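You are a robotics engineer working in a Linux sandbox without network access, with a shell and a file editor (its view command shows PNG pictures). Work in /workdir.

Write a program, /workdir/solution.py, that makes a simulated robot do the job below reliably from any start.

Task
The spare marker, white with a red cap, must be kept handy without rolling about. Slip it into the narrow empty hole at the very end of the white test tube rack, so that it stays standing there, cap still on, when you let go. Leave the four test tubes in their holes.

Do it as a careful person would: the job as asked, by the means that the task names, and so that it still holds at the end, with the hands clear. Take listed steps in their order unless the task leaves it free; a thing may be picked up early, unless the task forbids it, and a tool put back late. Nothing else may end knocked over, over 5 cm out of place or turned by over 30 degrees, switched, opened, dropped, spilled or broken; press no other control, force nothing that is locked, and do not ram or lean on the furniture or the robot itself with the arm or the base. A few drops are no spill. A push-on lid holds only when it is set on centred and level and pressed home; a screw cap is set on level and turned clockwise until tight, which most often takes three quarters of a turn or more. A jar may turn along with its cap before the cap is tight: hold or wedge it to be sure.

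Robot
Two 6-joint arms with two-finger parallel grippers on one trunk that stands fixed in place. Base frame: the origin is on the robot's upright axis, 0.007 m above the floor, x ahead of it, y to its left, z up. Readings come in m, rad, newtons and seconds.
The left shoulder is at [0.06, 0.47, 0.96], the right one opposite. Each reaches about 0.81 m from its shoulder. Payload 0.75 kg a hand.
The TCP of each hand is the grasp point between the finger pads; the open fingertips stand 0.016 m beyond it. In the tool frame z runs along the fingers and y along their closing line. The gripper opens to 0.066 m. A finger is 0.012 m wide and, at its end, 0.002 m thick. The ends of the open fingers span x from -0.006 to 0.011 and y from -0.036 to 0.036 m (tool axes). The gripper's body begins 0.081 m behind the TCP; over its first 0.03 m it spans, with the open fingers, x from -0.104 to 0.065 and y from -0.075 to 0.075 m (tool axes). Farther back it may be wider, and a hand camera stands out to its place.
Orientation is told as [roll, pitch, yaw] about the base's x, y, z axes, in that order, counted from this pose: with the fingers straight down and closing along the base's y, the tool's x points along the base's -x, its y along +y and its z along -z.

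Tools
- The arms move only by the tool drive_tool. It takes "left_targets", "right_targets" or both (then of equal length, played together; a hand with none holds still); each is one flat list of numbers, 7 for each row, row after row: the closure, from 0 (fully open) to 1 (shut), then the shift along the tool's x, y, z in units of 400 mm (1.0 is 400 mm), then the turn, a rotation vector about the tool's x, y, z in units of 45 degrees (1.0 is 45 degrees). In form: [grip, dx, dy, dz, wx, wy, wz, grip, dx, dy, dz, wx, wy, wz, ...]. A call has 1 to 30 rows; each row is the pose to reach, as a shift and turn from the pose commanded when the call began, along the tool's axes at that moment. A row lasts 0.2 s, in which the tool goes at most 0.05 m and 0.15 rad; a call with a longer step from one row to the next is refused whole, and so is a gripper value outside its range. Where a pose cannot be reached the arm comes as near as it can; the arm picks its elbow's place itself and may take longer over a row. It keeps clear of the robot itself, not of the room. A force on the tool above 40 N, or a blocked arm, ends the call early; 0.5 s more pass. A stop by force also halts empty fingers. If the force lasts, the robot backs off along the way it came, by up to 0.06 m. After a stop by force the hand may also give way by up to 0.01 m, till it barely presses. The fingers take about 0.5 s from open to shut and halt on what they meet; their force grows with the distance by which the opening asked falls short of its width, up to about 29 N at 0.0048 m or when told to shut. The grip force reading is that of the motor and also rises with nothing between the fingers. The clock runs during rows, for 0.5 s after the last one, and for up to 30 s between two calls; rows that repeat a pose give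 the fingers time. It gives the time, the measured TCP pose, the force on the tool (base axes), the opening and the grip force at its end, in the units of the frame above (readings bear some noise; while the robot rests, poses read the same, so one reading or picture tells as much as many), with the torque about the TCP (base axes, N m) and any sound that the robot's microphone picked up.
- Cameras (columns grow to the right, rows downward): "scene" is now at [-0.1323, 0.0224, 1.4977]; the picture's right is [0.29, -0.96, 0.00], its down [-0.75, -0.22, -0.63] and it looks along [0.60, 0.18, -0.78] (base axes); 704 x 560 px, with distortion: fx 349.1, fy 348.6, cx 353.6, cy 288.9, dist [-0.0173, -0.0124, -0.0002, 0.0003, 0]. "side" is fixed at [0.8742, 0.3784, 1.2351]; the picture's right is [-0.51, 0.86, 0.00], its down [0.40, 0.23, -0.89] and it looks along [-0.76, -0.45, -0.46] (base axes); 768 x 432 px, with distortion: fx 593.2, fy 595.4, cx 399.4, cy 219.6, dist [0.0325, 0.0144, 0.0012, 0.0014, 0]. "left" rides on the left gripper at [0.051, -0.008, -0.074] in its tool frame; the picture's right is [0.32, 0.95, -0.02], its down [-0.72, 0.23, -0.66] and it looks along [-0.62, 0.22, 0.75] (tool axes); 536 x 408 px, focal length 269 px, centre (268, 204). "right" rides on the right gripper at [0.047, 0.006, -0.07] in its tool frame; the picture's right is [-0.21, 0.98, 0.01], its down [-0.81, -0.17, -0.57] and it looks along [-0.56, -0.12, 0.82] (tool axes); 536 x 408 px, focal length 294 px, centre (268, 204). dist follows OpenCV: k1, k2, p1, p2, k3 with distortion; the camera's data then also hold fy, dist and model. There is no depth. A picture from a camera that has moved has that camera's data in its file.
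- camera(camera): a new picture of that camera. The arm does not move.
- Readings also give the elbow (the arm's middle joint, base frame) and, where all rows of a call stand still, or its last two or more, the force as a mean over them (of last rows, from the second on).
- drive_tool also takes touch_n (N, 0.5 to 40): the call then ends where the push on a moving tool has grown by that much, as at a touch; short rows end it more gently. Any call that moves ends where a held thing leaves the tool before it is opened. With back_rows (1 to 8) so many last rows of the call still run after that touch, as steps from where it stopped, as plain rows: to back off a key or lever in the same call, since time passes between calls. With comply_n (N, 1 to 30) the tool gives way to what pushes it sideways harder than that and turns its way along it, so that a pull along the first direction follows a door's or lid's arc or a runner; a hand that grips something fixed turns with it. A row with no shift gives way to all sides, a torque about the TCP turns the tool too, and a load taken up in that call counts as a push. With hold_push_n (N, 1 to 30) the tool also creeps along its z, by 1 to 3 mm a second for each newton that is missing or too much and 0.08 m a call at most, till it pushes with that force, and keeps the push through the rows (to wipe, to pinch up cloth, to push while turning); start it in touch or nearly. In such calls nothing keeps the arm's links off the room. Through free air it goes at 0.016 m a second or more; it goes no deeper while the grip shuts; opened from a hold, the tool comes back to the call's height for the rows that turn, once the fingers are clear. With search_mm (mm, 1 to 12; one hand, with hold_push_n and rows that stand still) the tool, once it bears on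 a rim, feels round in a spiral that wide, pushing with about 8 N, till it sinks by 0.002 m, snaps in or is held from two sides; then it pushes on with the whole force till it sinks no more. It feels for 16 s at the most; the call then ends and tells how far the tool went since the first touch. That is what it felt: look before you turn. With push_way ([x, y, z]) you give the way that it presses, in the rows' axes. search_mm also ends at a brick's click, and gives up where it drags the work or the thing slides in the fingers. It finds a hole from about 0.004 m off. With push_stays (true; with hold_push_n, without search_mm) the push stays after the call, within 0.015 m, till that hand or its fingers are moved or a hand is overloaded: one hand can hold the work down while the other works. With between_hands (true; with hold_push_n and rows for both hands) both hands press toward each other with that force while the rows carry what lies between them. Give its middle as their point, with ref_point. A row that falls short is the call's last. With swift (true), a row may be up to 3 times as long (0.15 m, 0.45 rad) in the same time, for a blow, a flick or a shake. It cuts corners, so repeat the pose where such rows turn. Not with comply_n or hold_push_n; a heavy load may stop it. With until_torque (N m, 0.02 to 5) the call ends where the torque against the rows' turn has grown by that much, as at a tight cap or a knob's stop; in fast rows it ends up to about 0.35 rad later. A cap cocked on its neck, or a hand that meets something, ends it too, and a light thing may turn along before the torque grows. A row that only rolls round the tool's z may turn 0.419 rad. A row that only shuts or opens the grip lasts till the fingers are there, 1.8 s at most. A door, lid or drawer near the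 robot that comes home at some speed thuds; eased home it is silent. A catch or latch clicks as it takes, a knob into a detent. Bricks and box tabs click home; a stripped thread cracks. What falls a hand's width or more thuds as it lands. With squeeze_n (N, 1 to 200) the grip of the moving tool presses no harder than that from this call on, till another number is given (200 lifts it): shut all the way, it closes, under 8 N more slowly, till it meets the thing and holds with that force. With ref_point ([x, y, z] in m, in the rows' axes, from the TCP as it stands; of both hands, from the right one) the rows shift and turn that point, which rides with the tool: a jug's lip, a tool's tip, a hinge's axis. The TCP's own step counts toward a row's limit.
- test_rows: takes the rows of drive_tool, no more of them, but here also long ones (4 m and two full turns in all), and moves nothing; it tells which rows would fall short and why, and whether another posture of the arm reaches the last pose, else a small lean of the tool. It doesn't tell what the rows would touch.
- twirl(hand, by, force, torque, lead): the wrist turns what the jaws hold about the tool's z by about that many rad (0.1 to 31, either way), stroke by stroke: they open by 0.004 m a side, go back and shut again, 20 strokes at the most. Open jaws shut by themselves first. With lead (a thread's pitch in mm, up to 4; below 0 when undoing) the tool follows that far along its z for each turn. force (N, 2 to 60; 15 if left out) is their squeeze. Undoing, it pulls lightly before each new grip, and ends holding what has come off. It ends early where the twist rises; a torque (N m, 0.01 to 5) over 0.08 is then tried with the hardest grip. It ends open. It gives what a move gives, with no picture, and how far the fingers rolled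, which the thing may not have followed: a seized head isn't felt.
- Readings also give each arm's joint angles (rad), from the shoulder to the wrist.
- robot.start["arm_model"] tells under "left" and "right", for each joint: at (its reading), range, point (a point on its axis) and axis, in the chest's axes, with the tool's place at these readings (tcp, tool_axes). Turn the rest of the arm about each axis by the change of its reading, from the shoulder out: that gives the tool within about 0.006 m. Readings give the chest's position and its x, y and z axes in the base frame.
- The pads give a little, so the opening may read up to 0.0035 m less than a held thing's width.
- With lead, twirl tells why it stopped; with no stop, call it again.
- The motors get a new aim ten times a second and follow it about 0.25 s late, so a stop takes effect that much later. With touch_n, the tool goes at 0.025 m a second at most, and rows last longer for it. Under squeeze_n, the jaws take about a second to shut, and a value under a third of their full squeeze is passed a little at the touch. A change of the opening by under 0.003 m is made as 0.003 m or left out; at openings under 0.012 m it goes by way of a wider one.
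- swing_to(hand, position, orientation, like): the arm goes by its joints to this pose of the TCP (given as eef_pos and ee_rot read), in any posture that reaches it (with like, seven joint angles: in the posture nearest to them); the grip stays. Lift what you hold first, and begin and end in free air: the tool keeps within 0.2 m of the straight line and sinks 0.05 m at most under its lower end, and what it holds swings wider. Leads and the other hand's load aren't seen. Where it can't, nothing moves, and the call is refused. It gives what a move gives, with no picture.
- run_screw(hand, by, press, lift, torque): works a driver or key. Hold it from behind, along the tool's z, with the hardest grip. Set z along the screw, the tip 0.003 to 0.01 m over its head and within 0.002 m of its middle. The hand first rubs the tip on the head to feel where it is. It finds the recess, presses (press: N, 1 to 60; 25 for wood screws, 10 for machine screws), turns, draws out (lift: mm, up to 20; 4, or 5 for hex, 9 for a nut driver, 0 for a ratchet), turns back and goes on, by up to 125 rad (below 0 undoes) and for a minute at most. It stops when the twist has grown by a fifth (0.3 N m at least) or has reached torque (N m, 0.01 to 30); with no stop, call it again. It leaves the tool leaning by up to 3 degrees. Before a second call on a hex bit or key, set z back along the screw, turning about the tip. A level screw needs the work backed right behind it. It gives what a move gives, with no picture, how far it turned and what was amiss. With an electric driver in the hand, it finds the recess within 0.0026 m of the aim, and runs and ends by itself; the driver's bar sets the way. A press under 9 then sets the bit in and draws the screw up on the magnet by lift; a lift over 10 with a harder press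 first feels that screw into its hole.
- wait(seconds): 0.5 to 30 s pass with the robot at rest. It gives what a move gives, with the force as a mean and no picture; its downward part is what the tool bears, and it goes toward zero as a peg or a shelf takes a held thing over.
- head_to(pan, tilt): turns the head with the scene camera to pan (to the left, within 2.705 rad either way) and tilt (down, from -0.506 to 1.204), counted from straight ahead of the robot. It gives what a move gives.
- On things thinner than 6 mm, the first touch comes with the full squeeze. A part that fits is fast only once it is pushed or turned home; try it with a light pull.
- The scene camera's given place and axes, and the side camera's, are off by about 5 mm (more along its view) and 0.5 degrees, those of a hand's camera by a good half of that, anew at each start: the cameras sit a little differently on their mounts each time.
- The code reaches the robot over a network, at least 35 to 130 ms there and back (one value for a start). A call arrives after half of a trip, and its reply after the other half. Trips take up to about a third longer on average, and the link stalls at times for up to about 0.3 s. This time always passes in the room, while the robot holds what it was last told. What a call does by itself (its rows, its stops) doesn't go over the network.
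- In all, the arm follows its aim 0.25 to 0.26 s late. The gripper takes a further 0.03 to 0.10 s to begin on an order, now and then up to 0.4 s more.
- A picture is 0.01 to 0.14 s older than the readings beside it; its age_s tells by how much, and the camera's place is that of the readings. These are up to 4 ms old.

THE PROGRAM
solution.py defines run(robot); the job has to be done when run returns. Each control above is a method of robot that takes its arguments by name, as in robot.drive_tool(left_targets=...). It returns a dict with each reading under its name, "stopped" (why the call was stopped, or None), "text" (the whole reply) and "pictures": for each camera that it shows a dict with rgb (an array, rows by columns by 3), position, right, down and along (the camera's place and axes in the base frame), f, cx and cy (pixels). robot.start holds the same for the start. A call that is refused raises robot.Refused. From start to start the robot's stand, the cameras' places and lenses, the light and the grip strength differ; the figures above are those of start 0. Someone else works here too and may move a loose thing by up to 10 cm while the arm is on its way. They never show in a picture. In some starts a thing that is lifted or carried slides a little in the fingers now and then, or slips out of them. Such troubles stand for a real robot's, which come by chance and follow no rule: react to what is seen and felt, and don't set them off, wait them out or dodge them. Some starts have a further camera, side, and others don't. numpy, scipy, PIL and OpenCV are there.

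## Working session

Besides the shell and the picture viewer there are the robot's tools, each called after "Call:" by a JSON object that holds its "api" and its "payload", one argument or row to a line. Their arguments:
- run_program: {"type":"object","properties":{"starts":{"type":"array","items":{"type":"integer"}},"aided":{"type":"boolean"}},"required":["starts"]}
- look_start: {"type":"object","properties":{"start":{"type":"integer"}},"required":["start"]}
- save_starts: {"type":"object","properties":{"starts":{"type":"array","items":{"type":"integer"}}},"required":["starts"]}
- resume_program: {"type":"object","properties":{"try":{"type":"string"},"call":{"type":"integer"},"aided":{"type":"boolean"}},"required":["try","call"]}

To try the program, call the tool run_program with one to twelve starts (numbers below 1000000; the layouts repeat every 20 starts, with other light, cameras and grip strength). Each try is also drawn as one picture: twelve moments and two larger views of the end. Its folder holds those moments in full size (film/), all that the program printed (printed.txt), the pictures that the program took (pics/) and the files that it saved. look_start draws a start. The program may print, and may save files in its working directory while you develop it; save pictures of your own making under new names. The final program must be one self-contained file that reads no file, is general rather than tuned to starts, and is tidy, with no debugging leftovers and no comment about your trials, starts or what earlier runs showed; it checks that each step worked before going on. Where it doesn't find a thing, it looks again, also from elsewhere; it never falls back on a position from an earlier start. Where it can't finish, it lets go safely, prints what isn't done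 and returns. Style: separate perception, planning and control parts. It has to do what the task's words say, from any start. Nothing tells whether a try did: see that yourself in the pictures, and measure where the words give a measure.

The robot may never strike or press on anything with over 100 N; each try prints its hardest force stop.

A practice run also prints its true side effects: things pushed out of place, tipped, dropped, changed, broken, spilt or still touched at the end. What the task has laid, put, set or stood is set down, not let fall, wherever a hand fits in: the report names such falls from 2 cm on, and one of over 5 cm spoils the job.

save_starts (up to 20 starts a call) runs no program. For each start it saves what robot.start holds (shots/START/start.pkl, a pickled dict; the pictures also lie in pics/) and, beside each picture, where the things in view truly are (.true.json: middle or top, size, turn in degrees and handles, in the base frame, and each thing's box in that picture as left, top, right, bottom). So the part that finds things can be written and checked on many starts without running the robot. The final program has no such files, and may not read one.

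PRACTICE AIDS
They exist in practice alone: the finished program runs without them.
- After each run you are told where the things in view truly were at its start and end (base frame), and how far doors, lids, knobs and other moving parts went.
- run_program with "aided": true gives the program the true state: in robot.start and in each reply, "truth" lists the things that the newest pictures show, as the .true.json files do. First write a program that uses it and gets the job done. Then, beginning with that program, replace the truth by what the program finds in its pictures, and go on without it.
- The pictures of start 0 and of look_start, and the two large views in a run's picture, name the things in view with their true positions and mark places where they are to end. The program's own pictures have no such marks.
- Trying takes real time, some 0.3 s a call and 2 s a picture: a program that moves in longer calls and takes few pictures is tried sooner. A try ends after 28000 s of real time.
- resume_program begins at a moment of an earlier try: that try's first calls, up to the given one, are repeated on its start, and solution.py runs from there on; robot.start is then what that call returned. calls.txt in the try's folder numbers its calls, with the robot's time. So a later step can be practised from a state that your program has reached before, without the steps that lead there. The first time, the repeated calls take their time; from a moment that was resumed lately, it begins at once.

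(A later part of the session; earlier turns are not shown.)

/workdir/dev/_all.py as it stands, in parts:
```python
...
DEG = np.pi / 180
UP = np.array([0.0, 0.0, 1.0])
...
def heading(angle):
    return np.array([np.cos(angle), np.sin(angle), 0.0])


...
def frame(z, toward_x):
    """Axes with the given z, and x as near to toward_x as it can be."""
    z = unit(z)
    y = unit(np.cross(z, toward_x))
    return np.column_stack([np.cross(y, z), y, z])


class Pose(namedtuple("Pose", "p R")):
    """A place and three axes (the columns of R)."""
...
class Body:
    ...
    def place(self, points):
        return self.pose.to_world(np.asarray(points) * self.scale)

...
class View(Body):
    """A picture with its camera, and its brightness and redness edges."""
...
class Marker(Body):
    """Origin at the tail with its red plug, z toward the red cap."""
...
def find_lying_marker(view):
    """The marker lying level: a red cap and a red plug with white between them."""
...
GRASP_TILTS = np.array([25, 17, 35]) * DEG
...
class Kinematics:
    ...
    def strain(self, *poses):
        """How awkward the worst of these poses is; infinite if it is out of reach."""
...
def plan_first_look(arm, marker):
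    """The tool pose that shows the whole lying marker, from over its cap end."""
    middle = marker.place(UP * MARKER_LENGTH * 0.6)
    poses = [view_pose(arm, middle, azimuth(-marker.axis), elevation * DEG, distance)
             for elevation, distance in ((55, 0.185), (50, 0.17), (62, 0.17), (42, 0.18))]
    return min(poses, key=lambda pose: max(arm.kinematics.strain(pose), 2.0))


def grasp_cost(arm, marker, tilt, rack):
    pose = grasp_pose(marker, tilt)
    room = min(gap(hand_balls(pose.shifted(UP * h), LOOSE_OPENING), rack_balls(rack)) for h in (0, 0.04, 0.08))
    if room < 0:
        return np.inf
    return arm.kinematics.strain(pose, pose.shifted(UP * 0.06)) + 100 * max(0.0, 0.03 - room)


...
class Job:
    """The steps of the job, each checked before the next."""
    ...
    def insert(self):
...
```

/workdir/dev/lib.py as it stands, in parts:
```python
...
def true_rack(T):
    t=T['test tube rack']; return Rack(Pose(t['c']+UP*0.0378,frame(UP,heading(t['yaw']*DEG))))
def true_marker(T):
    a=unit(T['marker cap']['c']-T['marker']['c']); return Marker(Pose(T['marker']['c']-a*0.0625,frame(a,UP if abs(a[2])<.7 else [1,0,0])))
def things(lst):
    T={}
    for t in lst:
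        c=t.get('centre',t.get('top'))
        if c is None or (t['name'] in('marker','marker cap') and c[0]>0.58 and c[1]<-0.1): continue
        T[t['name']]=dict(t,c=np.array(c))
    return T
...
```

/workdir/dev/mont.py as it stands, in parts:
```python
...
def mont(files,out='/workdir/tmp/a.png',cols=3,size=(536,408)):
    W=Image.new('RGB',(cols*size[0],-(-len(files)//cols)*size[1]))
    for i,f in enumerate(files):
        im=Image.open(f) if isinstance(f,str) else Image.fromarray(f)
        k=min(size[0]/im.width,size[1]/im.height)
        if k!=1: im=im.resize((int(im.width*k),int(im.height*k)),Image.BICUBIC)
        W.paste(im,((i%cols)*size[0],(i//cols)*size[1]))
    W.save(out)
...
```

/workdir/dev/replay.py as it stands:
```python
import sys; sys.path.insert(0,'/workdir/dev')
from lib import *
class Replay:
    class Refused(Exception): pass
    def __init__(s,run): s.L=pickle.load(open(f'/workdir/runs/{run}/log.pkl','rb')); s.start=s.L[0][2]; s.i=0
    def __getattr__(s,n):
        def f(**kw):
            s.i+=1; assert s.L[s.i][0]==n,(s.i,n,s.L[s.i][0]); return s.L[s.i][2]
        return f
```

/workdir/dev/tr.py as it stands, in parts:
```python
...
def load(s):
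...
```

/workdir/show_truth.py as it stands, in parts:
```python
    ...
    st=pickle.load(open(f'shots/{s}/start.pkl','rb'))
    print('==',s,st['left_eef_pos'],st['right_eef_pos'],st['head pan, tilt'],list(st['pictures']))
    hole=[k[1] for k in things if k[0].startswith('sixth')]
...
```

```bash
cd /workdir && cat dev/t4.py dev/t3.py dev/tr.py dev/mont.py; cd dev; python3 t4.py
```

```text
from lib import *
class Rb: pass
for s in range(20):
    st,T=load(s); rb=Rb(); rb.start=st; J=Job(rb); J.rack=rack=true_rack(T); m=true_marker(T); line=f'{s:2d} n{azimuth(rack.pose.R[:,1])/DEG:4.0f}'; t=time.time()
    for h,w in itertools.permutations(J.arms):
        h.failures=0; w.failures=1000
        r=plan_roles(J.arms,m,rack)
        if r.holder is not h: line+=' | none'; continue
        held=grip(r.tilt); a=plan_approach(h,w,held,rack)
        line+=f' | {h.name} {r.cost:.1f} tilt {r.tilt/DEG:.0f}'
        if a.viewpoints:
            line+=f' az {a.azimuth/DEG:.0f} str {h.kinematics.stretch(upright_pose(held,rack.hole+UP*.03,a.azimuth)):.2f} v '+' '.join(f'{azimuth(rack.hole-(v@w.camera).p)/DEG:.0f}/{np.linalg.norm(rack.hole-(v@w.camera).p):.2f}' for v in a.viewpoints)
    print(line,f'{(time.time()-t)/2:.1f}s')
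g=grip(25*DEG); print(g.p*1e3,g.R, in_hand(grasp_pose(m,25*DEG),m).R)
from lib import *
import _all
D=[]
for s in list(range(20))+[20,41,62,1003,50004]:
    st,T=load(s); m0=true_marker(T); r0=true_rack(T); line=f'{s}'
    for c in('scene','right','side'):
        v=View(st['pictures'][c]); m=find_lying_marker(v)
        if m is None: line+=f' | {c} -'; continue
        line+=f' | {c} {clarity(v,m):.2f}'
        if c=='scene':
            t=time.time(); r=find_rack_on_bench(v,m.tail[2]-MARKER_RADIUS)
            line+=f' {((m.tail-m0.tail)*1e3).round()} {angle_between(m.axis,m0.axis)/DEG:.0f}'
            line+=' rack '+('NONE' if r is None else f'{clarity(v,r):.2f} {((r.pose.p-r0.pose.p)*1e3).round()} {rotvec(r.pose.R@r0.pose.R.T)[2]/DEG:.0f} t{time.time()-t:.0f}')
        elif clarity(v,m)>.85: D.append((v,m))
    k=[k for k in pickle.load(open('keep.pkl','rb')) if k[:2]==(s,'left')][0]
    print(line,tube_signs(View(st['pictures']['left']),Rack(Pose(*k[2:]))))
import json,glob,pickle,numpy as np
def load(s):
    st=pickle.load(open(f'/workdir/shots/{s}/start.pkl','rb'))
    T={}
    for f in glob.glob(f'/workdir/shots/{s}/pics/*.true.json'):
        for t in json.load(open(f))['things']:
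            c=t.get('centre',t.get('top'))
            if t['name'] in('marker','marker cap') and c[0]>0.5: continue
            T[t['name']]=dict(t,c=np.array(c))
    return st,T
import sys
from PIL import Image
def mont(files,out='/workdir/tmp/a.png',cols=3,size=(536,408)):
    W=Image.new('RGB',(cols*size[0],-(-len(files)//cols)*size[1]))
    for i,f in enumerate(files):
        im=Image.open(f) if isinstance(f,str) else Image.fromarray(f)
        k=min(size[0]/im.width,size[1]/im.height)
        if k!=1: im=im.resize((int(im.width*k),int(im.height*k)),Image.BICUBIC)
        W.paste(im,((i%cols)*size[0],(i//cols)*size[1]))
    W.save(out)
if __name__=='__main__': mont(sys.argv[1:])
 0 n   3 | left 2.9 tilt 25 az 0 str 0.73 v 40/0.32 80/0.26 | right 5.4 tilt 17 az 75 str 0.93 v -45/0.23 -5/0.23 0.6s
 1 n   1 | left 2.9 tilt 25 az 0 str 0.70 v 40/0.32 80/0.26 | right 6.0 tilt 17 az 75 str 0.93 v -45/0.23 -5/0.23 0.6s
 2 n  -1 | left 4.5 tilt 25 az 0 str 0.72 v 40/0.32 85/0.23 | right 1.3 tilt 25 az 80 str 0.87 v -45/0.23 0/0.23 0.6s
 3 n  11 | left 4.4 tilt 25 az 10 str 0.79 v 55/0.32 90/0.32 | right 4.5 tilt 25 az 70 str 0.92 v 10/0.26 -30/0.23 0.6s
 4 n -11 | left 2.8 tilt 25 az -10 str 0.66 v 30/0.32 75/0.26 | right 7.8 tilt 17 az 70 str 0.95 v -55/0.23 -10/0.23 0.6s
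 5 n  11 | none | right 1.5 tilt 25 az 85 str 0.83 v -35/0.23 0/0.23 0.3s
 6 n -13 | left 5.5 tilt 25 az -15 str 0.76 v 100/0.23 65/0.23 | right 0.4 tilt 25 az 85 str 0.80 v -60/0.23 0/0.22 0.7s
 7 n   1 | left 2.7 tilt 25 az 0 str 0.70 v 45/0.32 85/0.26 | right 2.8 tilt 25 az 75 str 0.90 v -45/0.23 -5/0.23 0.7s
 8 n  -2 | left 5.2 tilt 25 az -5 str 0.84 v 55/0.26 90/0.22 | right 0.7 tilt 25 az 80 str 0.83 v -50/0.23 -5/0.23 0.6s
 9 n -10 | left 2.4 tilt 25 az -10 str 0.64 v 30/0.32 80/0.23 | right 1.9 tilt 25 az 80 str 0.89 v -55/0.23 -5/0.23 0.7s
10 n -21 | left 5.3 tilt 25 az -20 str 0.69 v 40/0.26 80/0.23 | right 0.4 tilt 25 az 85 str 0.83 v -60/0.22 0/0.23 0.7s
11 n  -1 | left 2.6 tilt 25 az 0 str 0.68 v 45/0.32 85/0.26 | right 3.0 tilt 25 az 75 str 0.90 v -45/0.23 -5/0.22 0.6s
12 n   0 | left 2.6 tilt 25 az 0 str 0.74 v 40/0.32 85/0.23 | right 1.0 tilt 25 az 80 str 0.85 v -45/0.22 0/0.23 0.6s
13 n  -3 | left 2.3 tilt 25 az -5 str 0.65 v 35/0.32 85/0.26 | right 3.8 tilt 25 az 75 str 0.92 v -50/0.22 -5/0.23 0.6s
14 n  15 | left 7.0 tilt 25 az 15 str 0.88 v 55/0.32 90/0.26 | right 2.6 tilt 25 az 70 str 0.89 v 15/0.26 -30/0.23 0.5s
15 n   8 | left 5.0 tilt 25 az 5 str 0.81 v 45/0.32 90/0.23 | right 0.8 tilt 25 az 85 str 0.83 v -40/0.23 5/0.23 0.6s
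16 n -10 | left 1.9 tilt 25 az -10 str 0.59 v 50/0.26 90/0.26 | right 2.4 tilt 25 az 80 str 0.90 v -55/0.23 -5/0.23 0.6s
17 n   1 | left 3.3 tilt 25 az 0 str 0.68 v 40/0.32 85/0.26 | right 2.9 tilt 25 az 75 str 0.90 v -45/0.23 -5/0.23 0.6s
18 n  21 | left 4.7 tilt 25 az 20 str 0.73 v 65/0.32 95/0.32 | right 6.1 tilt 17 az 75 str 0.92 v 20/0.26 -25/0.23 0.5s
19 n  19 | left 4.4 tilt 25 az 20 str 0.77 v 60/0.32 95/0.32 | right 3.6 tilt 25 az 75 str 0.91 v 15/0.26 -25/0.22 0.6s
[-102.55    0.     60.92] [[-0.42 -0.    0.91]
 [ 0.    1.    0.  ]
 [-0.91  0.   -0.42]] [[-0.42 -0.    0.91]
 [ 0.    1.    0.  ]
 [-0.91  0.   -0.42]]
```

```bash
cd /workdir && ls runs/011_start202 runs/011_start202/film; grep -l "left the tool" runs/*/dbg.txt runs/*/printed.txt runs/*/calls.txt 2>/dev/null; cat > tmp/q.py <<'E'
import sys; sys.path.insert(0,'/workdir/dev')
from replay import *
for d in sorted(glob.glob('/workdir/runs/*/log.pkl')):
    L=pickle.load(open(d,'rb'))
    for i,e in enumerate(L):
        o=e[-1]
        if isinstance(o,dict) and o.get('stopped') and 'left the tool' in o['stopped']:
            print(d,i,o['stopped'][:40])
            for j in range(max(0,i-4),min(len(L),i+6)):
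                o=L[j][-1]; T=things(o.get('truth') or [])
                a='left' if 'left hand' in L[i][-1]['stopped'] else 'right'
                print('   ',j,L[j][0],o.get('time_s'),o.get(a+'_eef_pos'),o.get(a+'_gripper_width'),o.get(a+'_finger_force'),T.get('marker',{}).get('c'),T.get('marker cap',{}).get('c'),[l for l in o['text'].split('\n') if l.startswith('heard')])
E
python3 tmp/q.py
```

```text
runs/011_start202:
calls.txt
dbg.txt
film
film.png
log.pkl
pics
printed.txt
solution.py

runs/011_start202/film:
00_0s.png
01_42s.png
02_97s.png
03_156s.png
04_227s.png
05_289s.png
06_360s.png
07_406s.png
08_447s.png
09_512s.png
10_584s.png
11_658s.png
runs/006_start0/dbg.txt
runs/007_start5/dbg.txt
runs/009_start11/dbg.txt
runs/011_start202/dbg.txt
runs/006_start0/printed.txt
runs/007_start5/printed.txt
runs/009_start11/printed.txt
runs/011_start202/printed.txt
/workdir/runs/006_start0/log.pkl 23 stopped in row 1 (right hand): the held 
    19 drive_tool 35.0 [0.3358, -0.0019, 0.8143] 0.04 0.0 [ 0.38 -0.01  0.8 ] [ 0.32 -0.01  0.8 ] []
    20 drive_tool 36.4 [0.3352, 0.0005, 0.8138] 0.0139 28.8 [ 0.38 -0.01  0.8 ] [ 0.32 -0.01  0.8 ] []
    21 drive_tool 37.8 [0.3373, -0.0025, 0.8347] 0.0145 0.8 [ 0.38 -0.01  0.82] [ 0.33 -0.01  0.82] []
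    22 camera None None None None [ 0.38 -0.01  0.81] [ 0.33 -0.01  0.82] []
    23 drive_tool 42.5 [0.3364, -0.0028, 0.8397] 0.0 23.2 [0.38 0.   0.8 ] [0.32 0.   0.8 ] []
/workdir/runs/007_start5/log.pkl 23 stopped in row 4 (right hand): the held 
    19 drive_tool 36.1 [0.2715, -0.1226, 0.814] 0.0415 0.1 [ 0.33 -0.13  0.81] [ 0.28 -0.12  0.81] []
    20 drive_tool 37.5 [0.2703, -0.1208, 0.8141] 0.0136 32.9 [ 0.33 -0.13  0.81] [ 0.28 -0.12  0.81] []
    21 drive_tool 38.6 [0.2685, -0.122, 0.8329] 0.0136 33.1 [ 0.33 -0.13  0.82] [ 0.27 -0.12  0.82] []
    22 camera None None None None [ 0.33 -0.13  0.82] [ 0.27 -0.12  0.82] []
    23 drive_tool 42.8 [0.2687, -0.1219, 0.8978] 0.0 16.2 [ 0.32 -0.14  0.81] [ 0.27 -0.13  0.81] []
    24 drive_tool 44.4 [0.2688, -0.1219, 0.8978] 0.066 0.2 [ 0.32 -0.14  0.81] [ 0.27 -0.13  0.81] []
    25 drive_tool 48.4 [0.3005, -0.3291, 1.0829] 0.066 0.0 [ 0.32 -0.14  0.81] [ 0.27 -0.13  0.81] []
    26 head_to 49.4 [0.3007, -0.3293, 1.0829] 0.066 0.0 [ 0.32 -0.14  0.81] [ 0.27 -0.13  0.81] []
    27 camera None None None None [ 0.32 -0.14  0.81] [ 0.27 -0.13  0.81] []
    28 drive_tool 56.8 [0.3007, -0.3294, 1.083] 0.066 0.0 [ 0.32 -0.14  0.81] [ 0.27 -0.13  0.81] []
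/workdir/runs/009_start11/log.pkl 22 stopped in row 5 (left hand): the held t
    18 drive_tool 31.6 [0.2742, -0.0079, 0.8184] 0.0429 2.8 [ 0.33 -0.01  0.81] [ 0.28 -0.01  0.81] []
    19 drive_tool 32.4 [0.2742, -0.0079, 0.8184] 0.0429 3.2 [ 0.33 -0.01  0.81] [ 0.28 -0.01  0.81] []
    20 drive_tool 33.8 [0.2742, -0.0071, 0.8183] 0.0136 33.1 [ 0.33 -0.01  0.81] [ 0.28 -0.01  0.81] []
    21 drive_tool 35.1 [0.2719, -0.0058, 0.8371] 0.0136 32.6 [ 0.33 -0.01  0.82] [ 0.28 -0.01  0.83] []
    22 drive_tool 37.4 [0.2711, -0.007, 0.9134] 0.0 26.1 [ 0.32 -0.01  0.81] [ 0.27 -0.01  0.81] []
    23 drive_tool 41.8 [0.2996, 0.3314, 1.083] 0.0 25.9 [ 0.32 -0.01  0.81] [ 0.27 -0.01  0.81] []
    24 drive_tool 43.8 [0.2997, 0.3312, 1.083] 0.0659 0.1 [ 0.32 -0.01  0.81] [ 0.27 -0.01  0.81] []
    25 head_to 44.9 [0.2997, 0.3312, 1.083] 0.0659 0.1 [ 0.32 -0.01  0.81] [ 0.27 -0.01  0.81] []
    26 camera None None None None [ 0.32 -0.01  0.81] [ 0.27 -0.01  0.81] []
    27 drive_tool 51.1 [0.3715, 0.1944, 1.0627] 0.0659 0.0 [ 0.32 -0.01  0.81] [ 0.27 -0.01  0.81] []
/workdir/runs/011_start202/log.pkl 79 stopped in row 7 (left hand): the held t
    75 drive_tool 128.9 [0.2897, -0.0152, 0.8226] 0.041 0.0 [0.34 0.   0.81] [ 0.29 -0.    0.81] []
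    76 drive_tool 129.6 [0.2897, -0.0152, 0.8226] 0.0408 0.0 [0.34 0.   0.81] [ 0.29 -0.    0.81] []
    77 drive_tool 131.0 [0.2886, -0.0166, 0.8228] 0.0135 33.4 [ 0.34 -0.    0.81] [ 0.29 -0.    0.81] []
    78 drive_tool 132.2 [0.2881, -0.0133, 0.8334] 0.0135 33.2 [0.34 0.   0.82] [ 0.29 -0.    0.82] []
    79 drive_tool 134.3 [0.2884, -0.0101, 0.9302] 0.0 20.1 [0.25 0.04 0.05] None ['heard: thud, thud']
    80 drive_tool 138.5 [0.3003, 0.3299, 1.0703] 0.0 20.6 [0.27 0.03 0.01] None ['heard: thud, thud']
    81 drive_tool 140.1 [0.2995, 0.3302, 1.0701] 0.0658 0.1 [0.27 0.03 0.01] None []
    82 head_to 141.2 [0.2995, 0.3302, 1.0701] 0.0658 0.0 [0.27 0.03 0.01] None []
    83 camera None None None None [0.27 0.03 0.01] None []
    84 drive_tool 147.9 [0.356, 0.1564, 1.0335] 0.0658 0.0 [0.27 0.03 0.01] None []
```

```bash
cd /workdir && tail -5 runs/007_start5/printed.txt runs/009_start11/printed.txt; cat > tmp/q.py <<'E'
import sys; sys.path.insert(0,'/workdir/dev')
from lib import *
class Rb: pass
for s in (2,0):
    st,T=load(s); rb=Rb(); rb.start=st; J=Job(rb); rack=true_rack(T); m0=true_marker(T)
    print(J.arms[0].kinematics.limits.T/DEG, rack.hole, m0.tail, m0.axis)
    for dx,dy in ((0,0),(0.05,-0.08),(0.1,0),(0,0.1),(0,0.2),(0.1,-0.1)):
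        line=f'{dx:.2f} {dy:5.2f} '
        for yaw in range(-180,180,20):
            c=m0.place(UP*.067)+[dx,dy,0]; a=-heading(yaw*DEG); m=Marker(Pose(c-a*.067,frame(a,UP)))
            line+=f' {yaw}:'+''.join((h.name[0].upper() if any(np.isfinite(grasp_cost(h,m,t,rack)) for t in GRASP_TILTS) else h.name[0] if np.isfinite(grasp_cost(h,m,0.,rack)) else '')+('!' if not np.isfinite(h.kinematics.strain(plan_first_look(h,m))) else '') for h in J.arms)
        print(line)
E
python3 tmp/q.py
```

```text
[[-175. -104.    0.    2. -175. -105. -175.]
 [ 175.   70.    0.  178.  175.  126.  175.]] [0.43 0.1  0.87] [ 0.41 -0.04  0.81] [-0.99 -0.11  0.  ]
0.00  0.00  -180:!R -160:!r -140:L!! -120:l -100:Lr -80:Lr -60:LR -40:LR -20:LR 0:LR 20:R 40:!R 60:!R 80:!R 100:!R 120:!R 140:!R 160:!R
0.05 -0.08  -180:!R -160:!R! -140:!! -120:! -100:LR -80:LR -60:LR -40:LR -20:LR 0:!R 20:!R 40:!R 60:!R 80:!R 100:!R 120:!R 140:!R 160:!R
0.10  0.00  -180:!! -160:!! -140:!! -120:!! -100:! -80:! -60:Lr! -40:LR -20:LR 0:LR 20:!R 40:!R 60:!R 80:!R 100:!R 120:!R 140:!R 160:!!
0.00  0.10  -180:! -160:! -140:! -120:! -100:! -80:L! -60:L! -40:L! -20:LR 0:LR 20:LR 40:LR 60:LR 80:lR 100:lR 120:R 140:l!R! 160:!!
0.00  0.20  -180:! -160:! -140:! -120:! -100:! -80:L! -60:L! -40:L! -20:L! 0:L! 20:LR 40:LR 60:LR 80:LR 100: 120:! 140:!! 160:!!
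0.10 -0.10  -180:!R -160:!r! -140:! -120:!r -100:!R -80:L!R -60:LR -40:LR -20:!R 0:!R 20:!R 40:!R 60:!R 80:!R 100:!R 120:!R 140:!R 160:!R
[[-175. -104.    0.    2. -175. -105. -175.]
 [ 175.   70.    0.  178.  175.  126.  175.]] [0.49 0.12 0.87] [ 0.44 -0.02  0.8 ] [-1.    0.02  0.  ]
0.00  0.00  -180:!r! -160:!! -140:L! -120:L! -100:L! -80:L! -60:Lr -40:LR -20:LR 0:LR 20:LR 40:l!R 60:!R 80:!R 100:!R 120:!R 140:!R 160:!r
0.05 -0.08  -180:!r -160:!r -140:!! -120:! -100:Lr -80:Lr -60:LR -40:LR -20:LR 0:!R 20:!R 40:!R 60:!R 80:!R 100:!R 120:!R 140:!R 160:!R
0.10  0.00  -180:!! -160:!! -140:!! -120:!! -100:! -80:! -60:L! -40:L! -20:LR 0:LR 20:!R 40:!R 60:!R 80:!R 100:!R 120:!! 140:!! 160:!!
0.00  0.10  -180:! -160:! -140:! -120:l! -100:L! -80:L! -60:L! -40:L! -20:L! 0:LR 20:LR 40:LR 60:LR 80:LR 100:lR 120:R 140:!! 160:l!
0.00  0.20  -180:! -160:! -140:! -120:l! -100:L! -80:L! -60:L! -40:L! -20:L! 0:L! 20:L! 40:LR 60:LR 80:LR 100:L! 120:l! 140:!! 160:!!
0.10 -0.10  -180:!r! -160:!! -140:!! -120:!! -100:!r! -80:Lr -60:LR -40:LR -20:!R 0:!R 20:!R 40:!R 60:!R 80:!R 100:!R 120:!R 140:!R 160:!rtail: option used in invalid context -- 5
```

```bash
cd /workdir && cat > tmp/q.py <<'E'
import sys; sys.path.insert(0,'/workdir/dev')
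from replay import *
ims=[]
for r in('011_start208','011_start213'):
    L=Replay(r).L
    for i in range(27,34):
        if L[i][0]=='camera':
            c=L[i][1]['camera']; ims.append(np.array(L[i][2]['pictures'][c]['rgb'],np.uint8)); T=things(L[i][2]['truth']); print(r,i,c,T.get('marker',{}).get('c'),T.get('sixth rack hole',{}).get('c'))
            m=find_lying_marker(View(L[i][2]['pictures'][c])); print(m and (m.tail,m.axis))
mont(ims,cols=2,size=(600,460))
E
python3 tmp/q.py
```

```text
011_start208 30 scene [ 0.47 -0.05  0.87] [0.47 0.02 0.81]
(array([ 0.38, -0.05,  0.91]), array([ 1.  , -0.09,  0.  ]))
011_start208 32 left [ 0.47 -0.05  0.87] [0.47 0.02 0.81]
(array([ 0.46, -0.  ,  0.88]), array([ 0.61, -0.79,  0.  ]))
011_start213 30 scene [0.36 0.13 0.87] [0.44 0.14 0.81]
(array([0.39, 0.14, 0.76]), array([0.96, 0.27, 0.  ]))
011_start213 32 left [0.36 0.13 0.87] [0.44 0.14 0.81]
None
```

View /workdir/tmp/a.png

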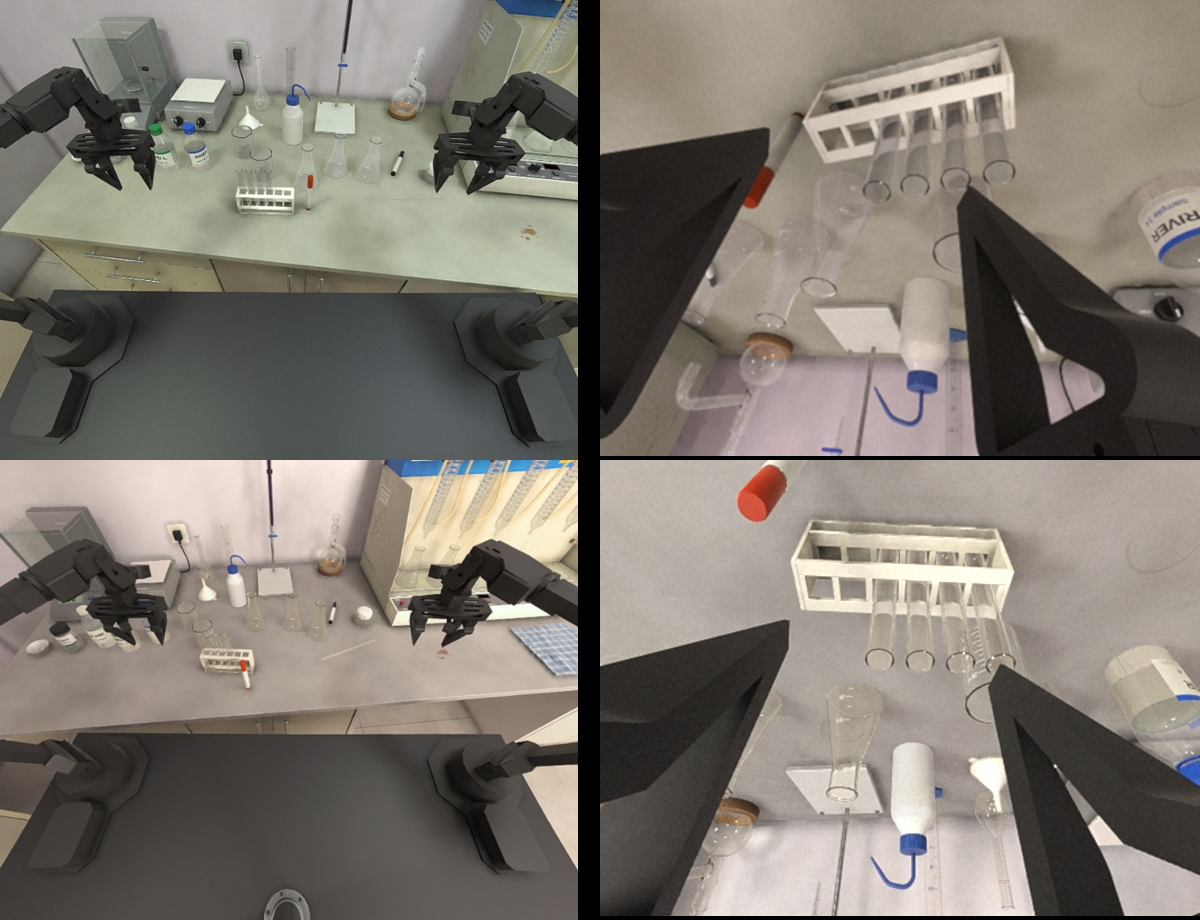

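```bash
cd /workdir && for r in 007_start5 009_start11; do tail -n 4 runs/$r/printed.txt | cut -c1-300; done; cat > tmp/q.py <<'E'
import sys; sys.path.insert(0,'/workdir/dev')
from replay import *
L=Replay('011_start210').L
for i in range(18,24):
    print(i,L[i][2]['text'].split('\n')[0][:400],L[i][2]['right_eef_pos'],L[i][2]['right_ee_rot'],L[i][2]['right_joint angles'])
print(L[22][2]['text'][:900])
import collections
C=collections.Counter()
import re
for d in sorted(glob.glob('/workdir/runs/0[01]*/log.pkl')):
    for e in pickle.load(open(d,'rb')):
        o=e[-1]
        if isinstance(o,dict) and e[0]=='drive_tool':
            for l in o['text'].split('\n'):
                if not re.match(r'(left_|right_|time_s|chest|head)',l): C[re.sub(r'[-\d.]+','#',l)[:200]]+=1
for k,v in C.most_common(30): print(v,k)
E
python3 tmp/q.py
```

```text
Not done: the right arm was stopped: stopped in row 4 (right hand): the held thing left the tool; the commanded pose is now the measured one
Starting again: stopped in row 5 (left hand): the held thing left the tool; the commanded pose is now the measured one
The marker stands in the end hole of the rack.
18 time_s: 33.2 [0.261, -0.0918, 0.8224] [-0.003, -0.417, -0.023] [1.265, 0.428, 0.0, 1.888, -0.576, 0.794, 1.691]
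19 time_s: 34.7 [0.2556, -0.0936, 0.8269] [-0.019, -0.726, -0.007] [1.407, 0.466, 0.0, 1.953, -0.991, 0.906, 2.133]
20 time_s: 35.5 [0.2553, -0.0945, 0.8228] [-0.031, -0.733, 0.0] [1.41, 0.48, 0.0, 1.953, -1.0, 0.909, 2.145]
21 time_s: 36.4 [0.2556, -0.0932, 0.821] [-0.019, -0.738, -0.012] [1.412, 0.485, 0.0, 1.951, -1.009, 0.909, 2.164]
22 time_s: 37.3 [0.2558, -0.0927, 0.821] [-0.021, -0.737, -0.009] [1.412, 0.487, 0.0, 1.95, -1.009, 0.908, 2.161]
23 time_s: 43.0 [0.3017, -0.327, 1.0737] [0.007, 0.011, 0.007] [0.527, -0.255, 0.0, 1.798, 0.012, 1.604, 0.52]
time_s: 37.3
left_eef_pos: [0.2999, 0.3301, 1.0933]
left_ee_rot: [-0.011, -0.013, -0.005]
left_wrist_force: [10.2, -6.3, 4.5]
left_wrist_torque: [-0.2, -0.36, -0.04]
left_gripper_width: 0.0659
left_finger_force: 0.1
left_joint angles: [0.525, -0.276, 0.0, 1.752, 0.003, 1.649, 0.52]
left_elbow: [0.039, 0.4821, 1.2648]
right_eef_pos: [0.2558, -0.0927, 0.821]
right_ee_rot: [-0.021, -0.737, -0.009]
right_wrist_force: [-5.1, -16.1, 9.4]
right_wrist_torque: [-0.34, -0.17, -0.2]
right_gripper_width: 0.0424
right_finger_force: 1.5
right_joint angles: [1.412, 0.487, 0.0, 1.95, -1.009, 0.908, 2.161]
right_elbow: [0.0911, -0.2791, 1.197]
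right hand out of reach, approached as far as the arm can: row 1 (row 1: the arm would meet the robot's body; short by 0.003 m and 0.0 rad)
right joints allow a turn about the tool's z of: [0.698, 0.0]
chest position: [-0.0001, -0.0002, 0.9601]
chest axes: [[1.0, 0
1031 right joints allow a turn about the tool's z of: [#, #]
815 left joints allow a turn about the tool's z of: [#, #]
2 stopped in row # (right hand): the held thing left the tool; the commanded pose is now the measured one
2 stopped in row # (left hand): the held thing left the tool; the commanded pose is now the measured one
2 heard: thud, thud
2 heard: thud
1 heard: pop
1 right hand out of reach, approached as far as the arm can: row # (row #: the arm would meet the robot's body; short by # m and # rad)
```

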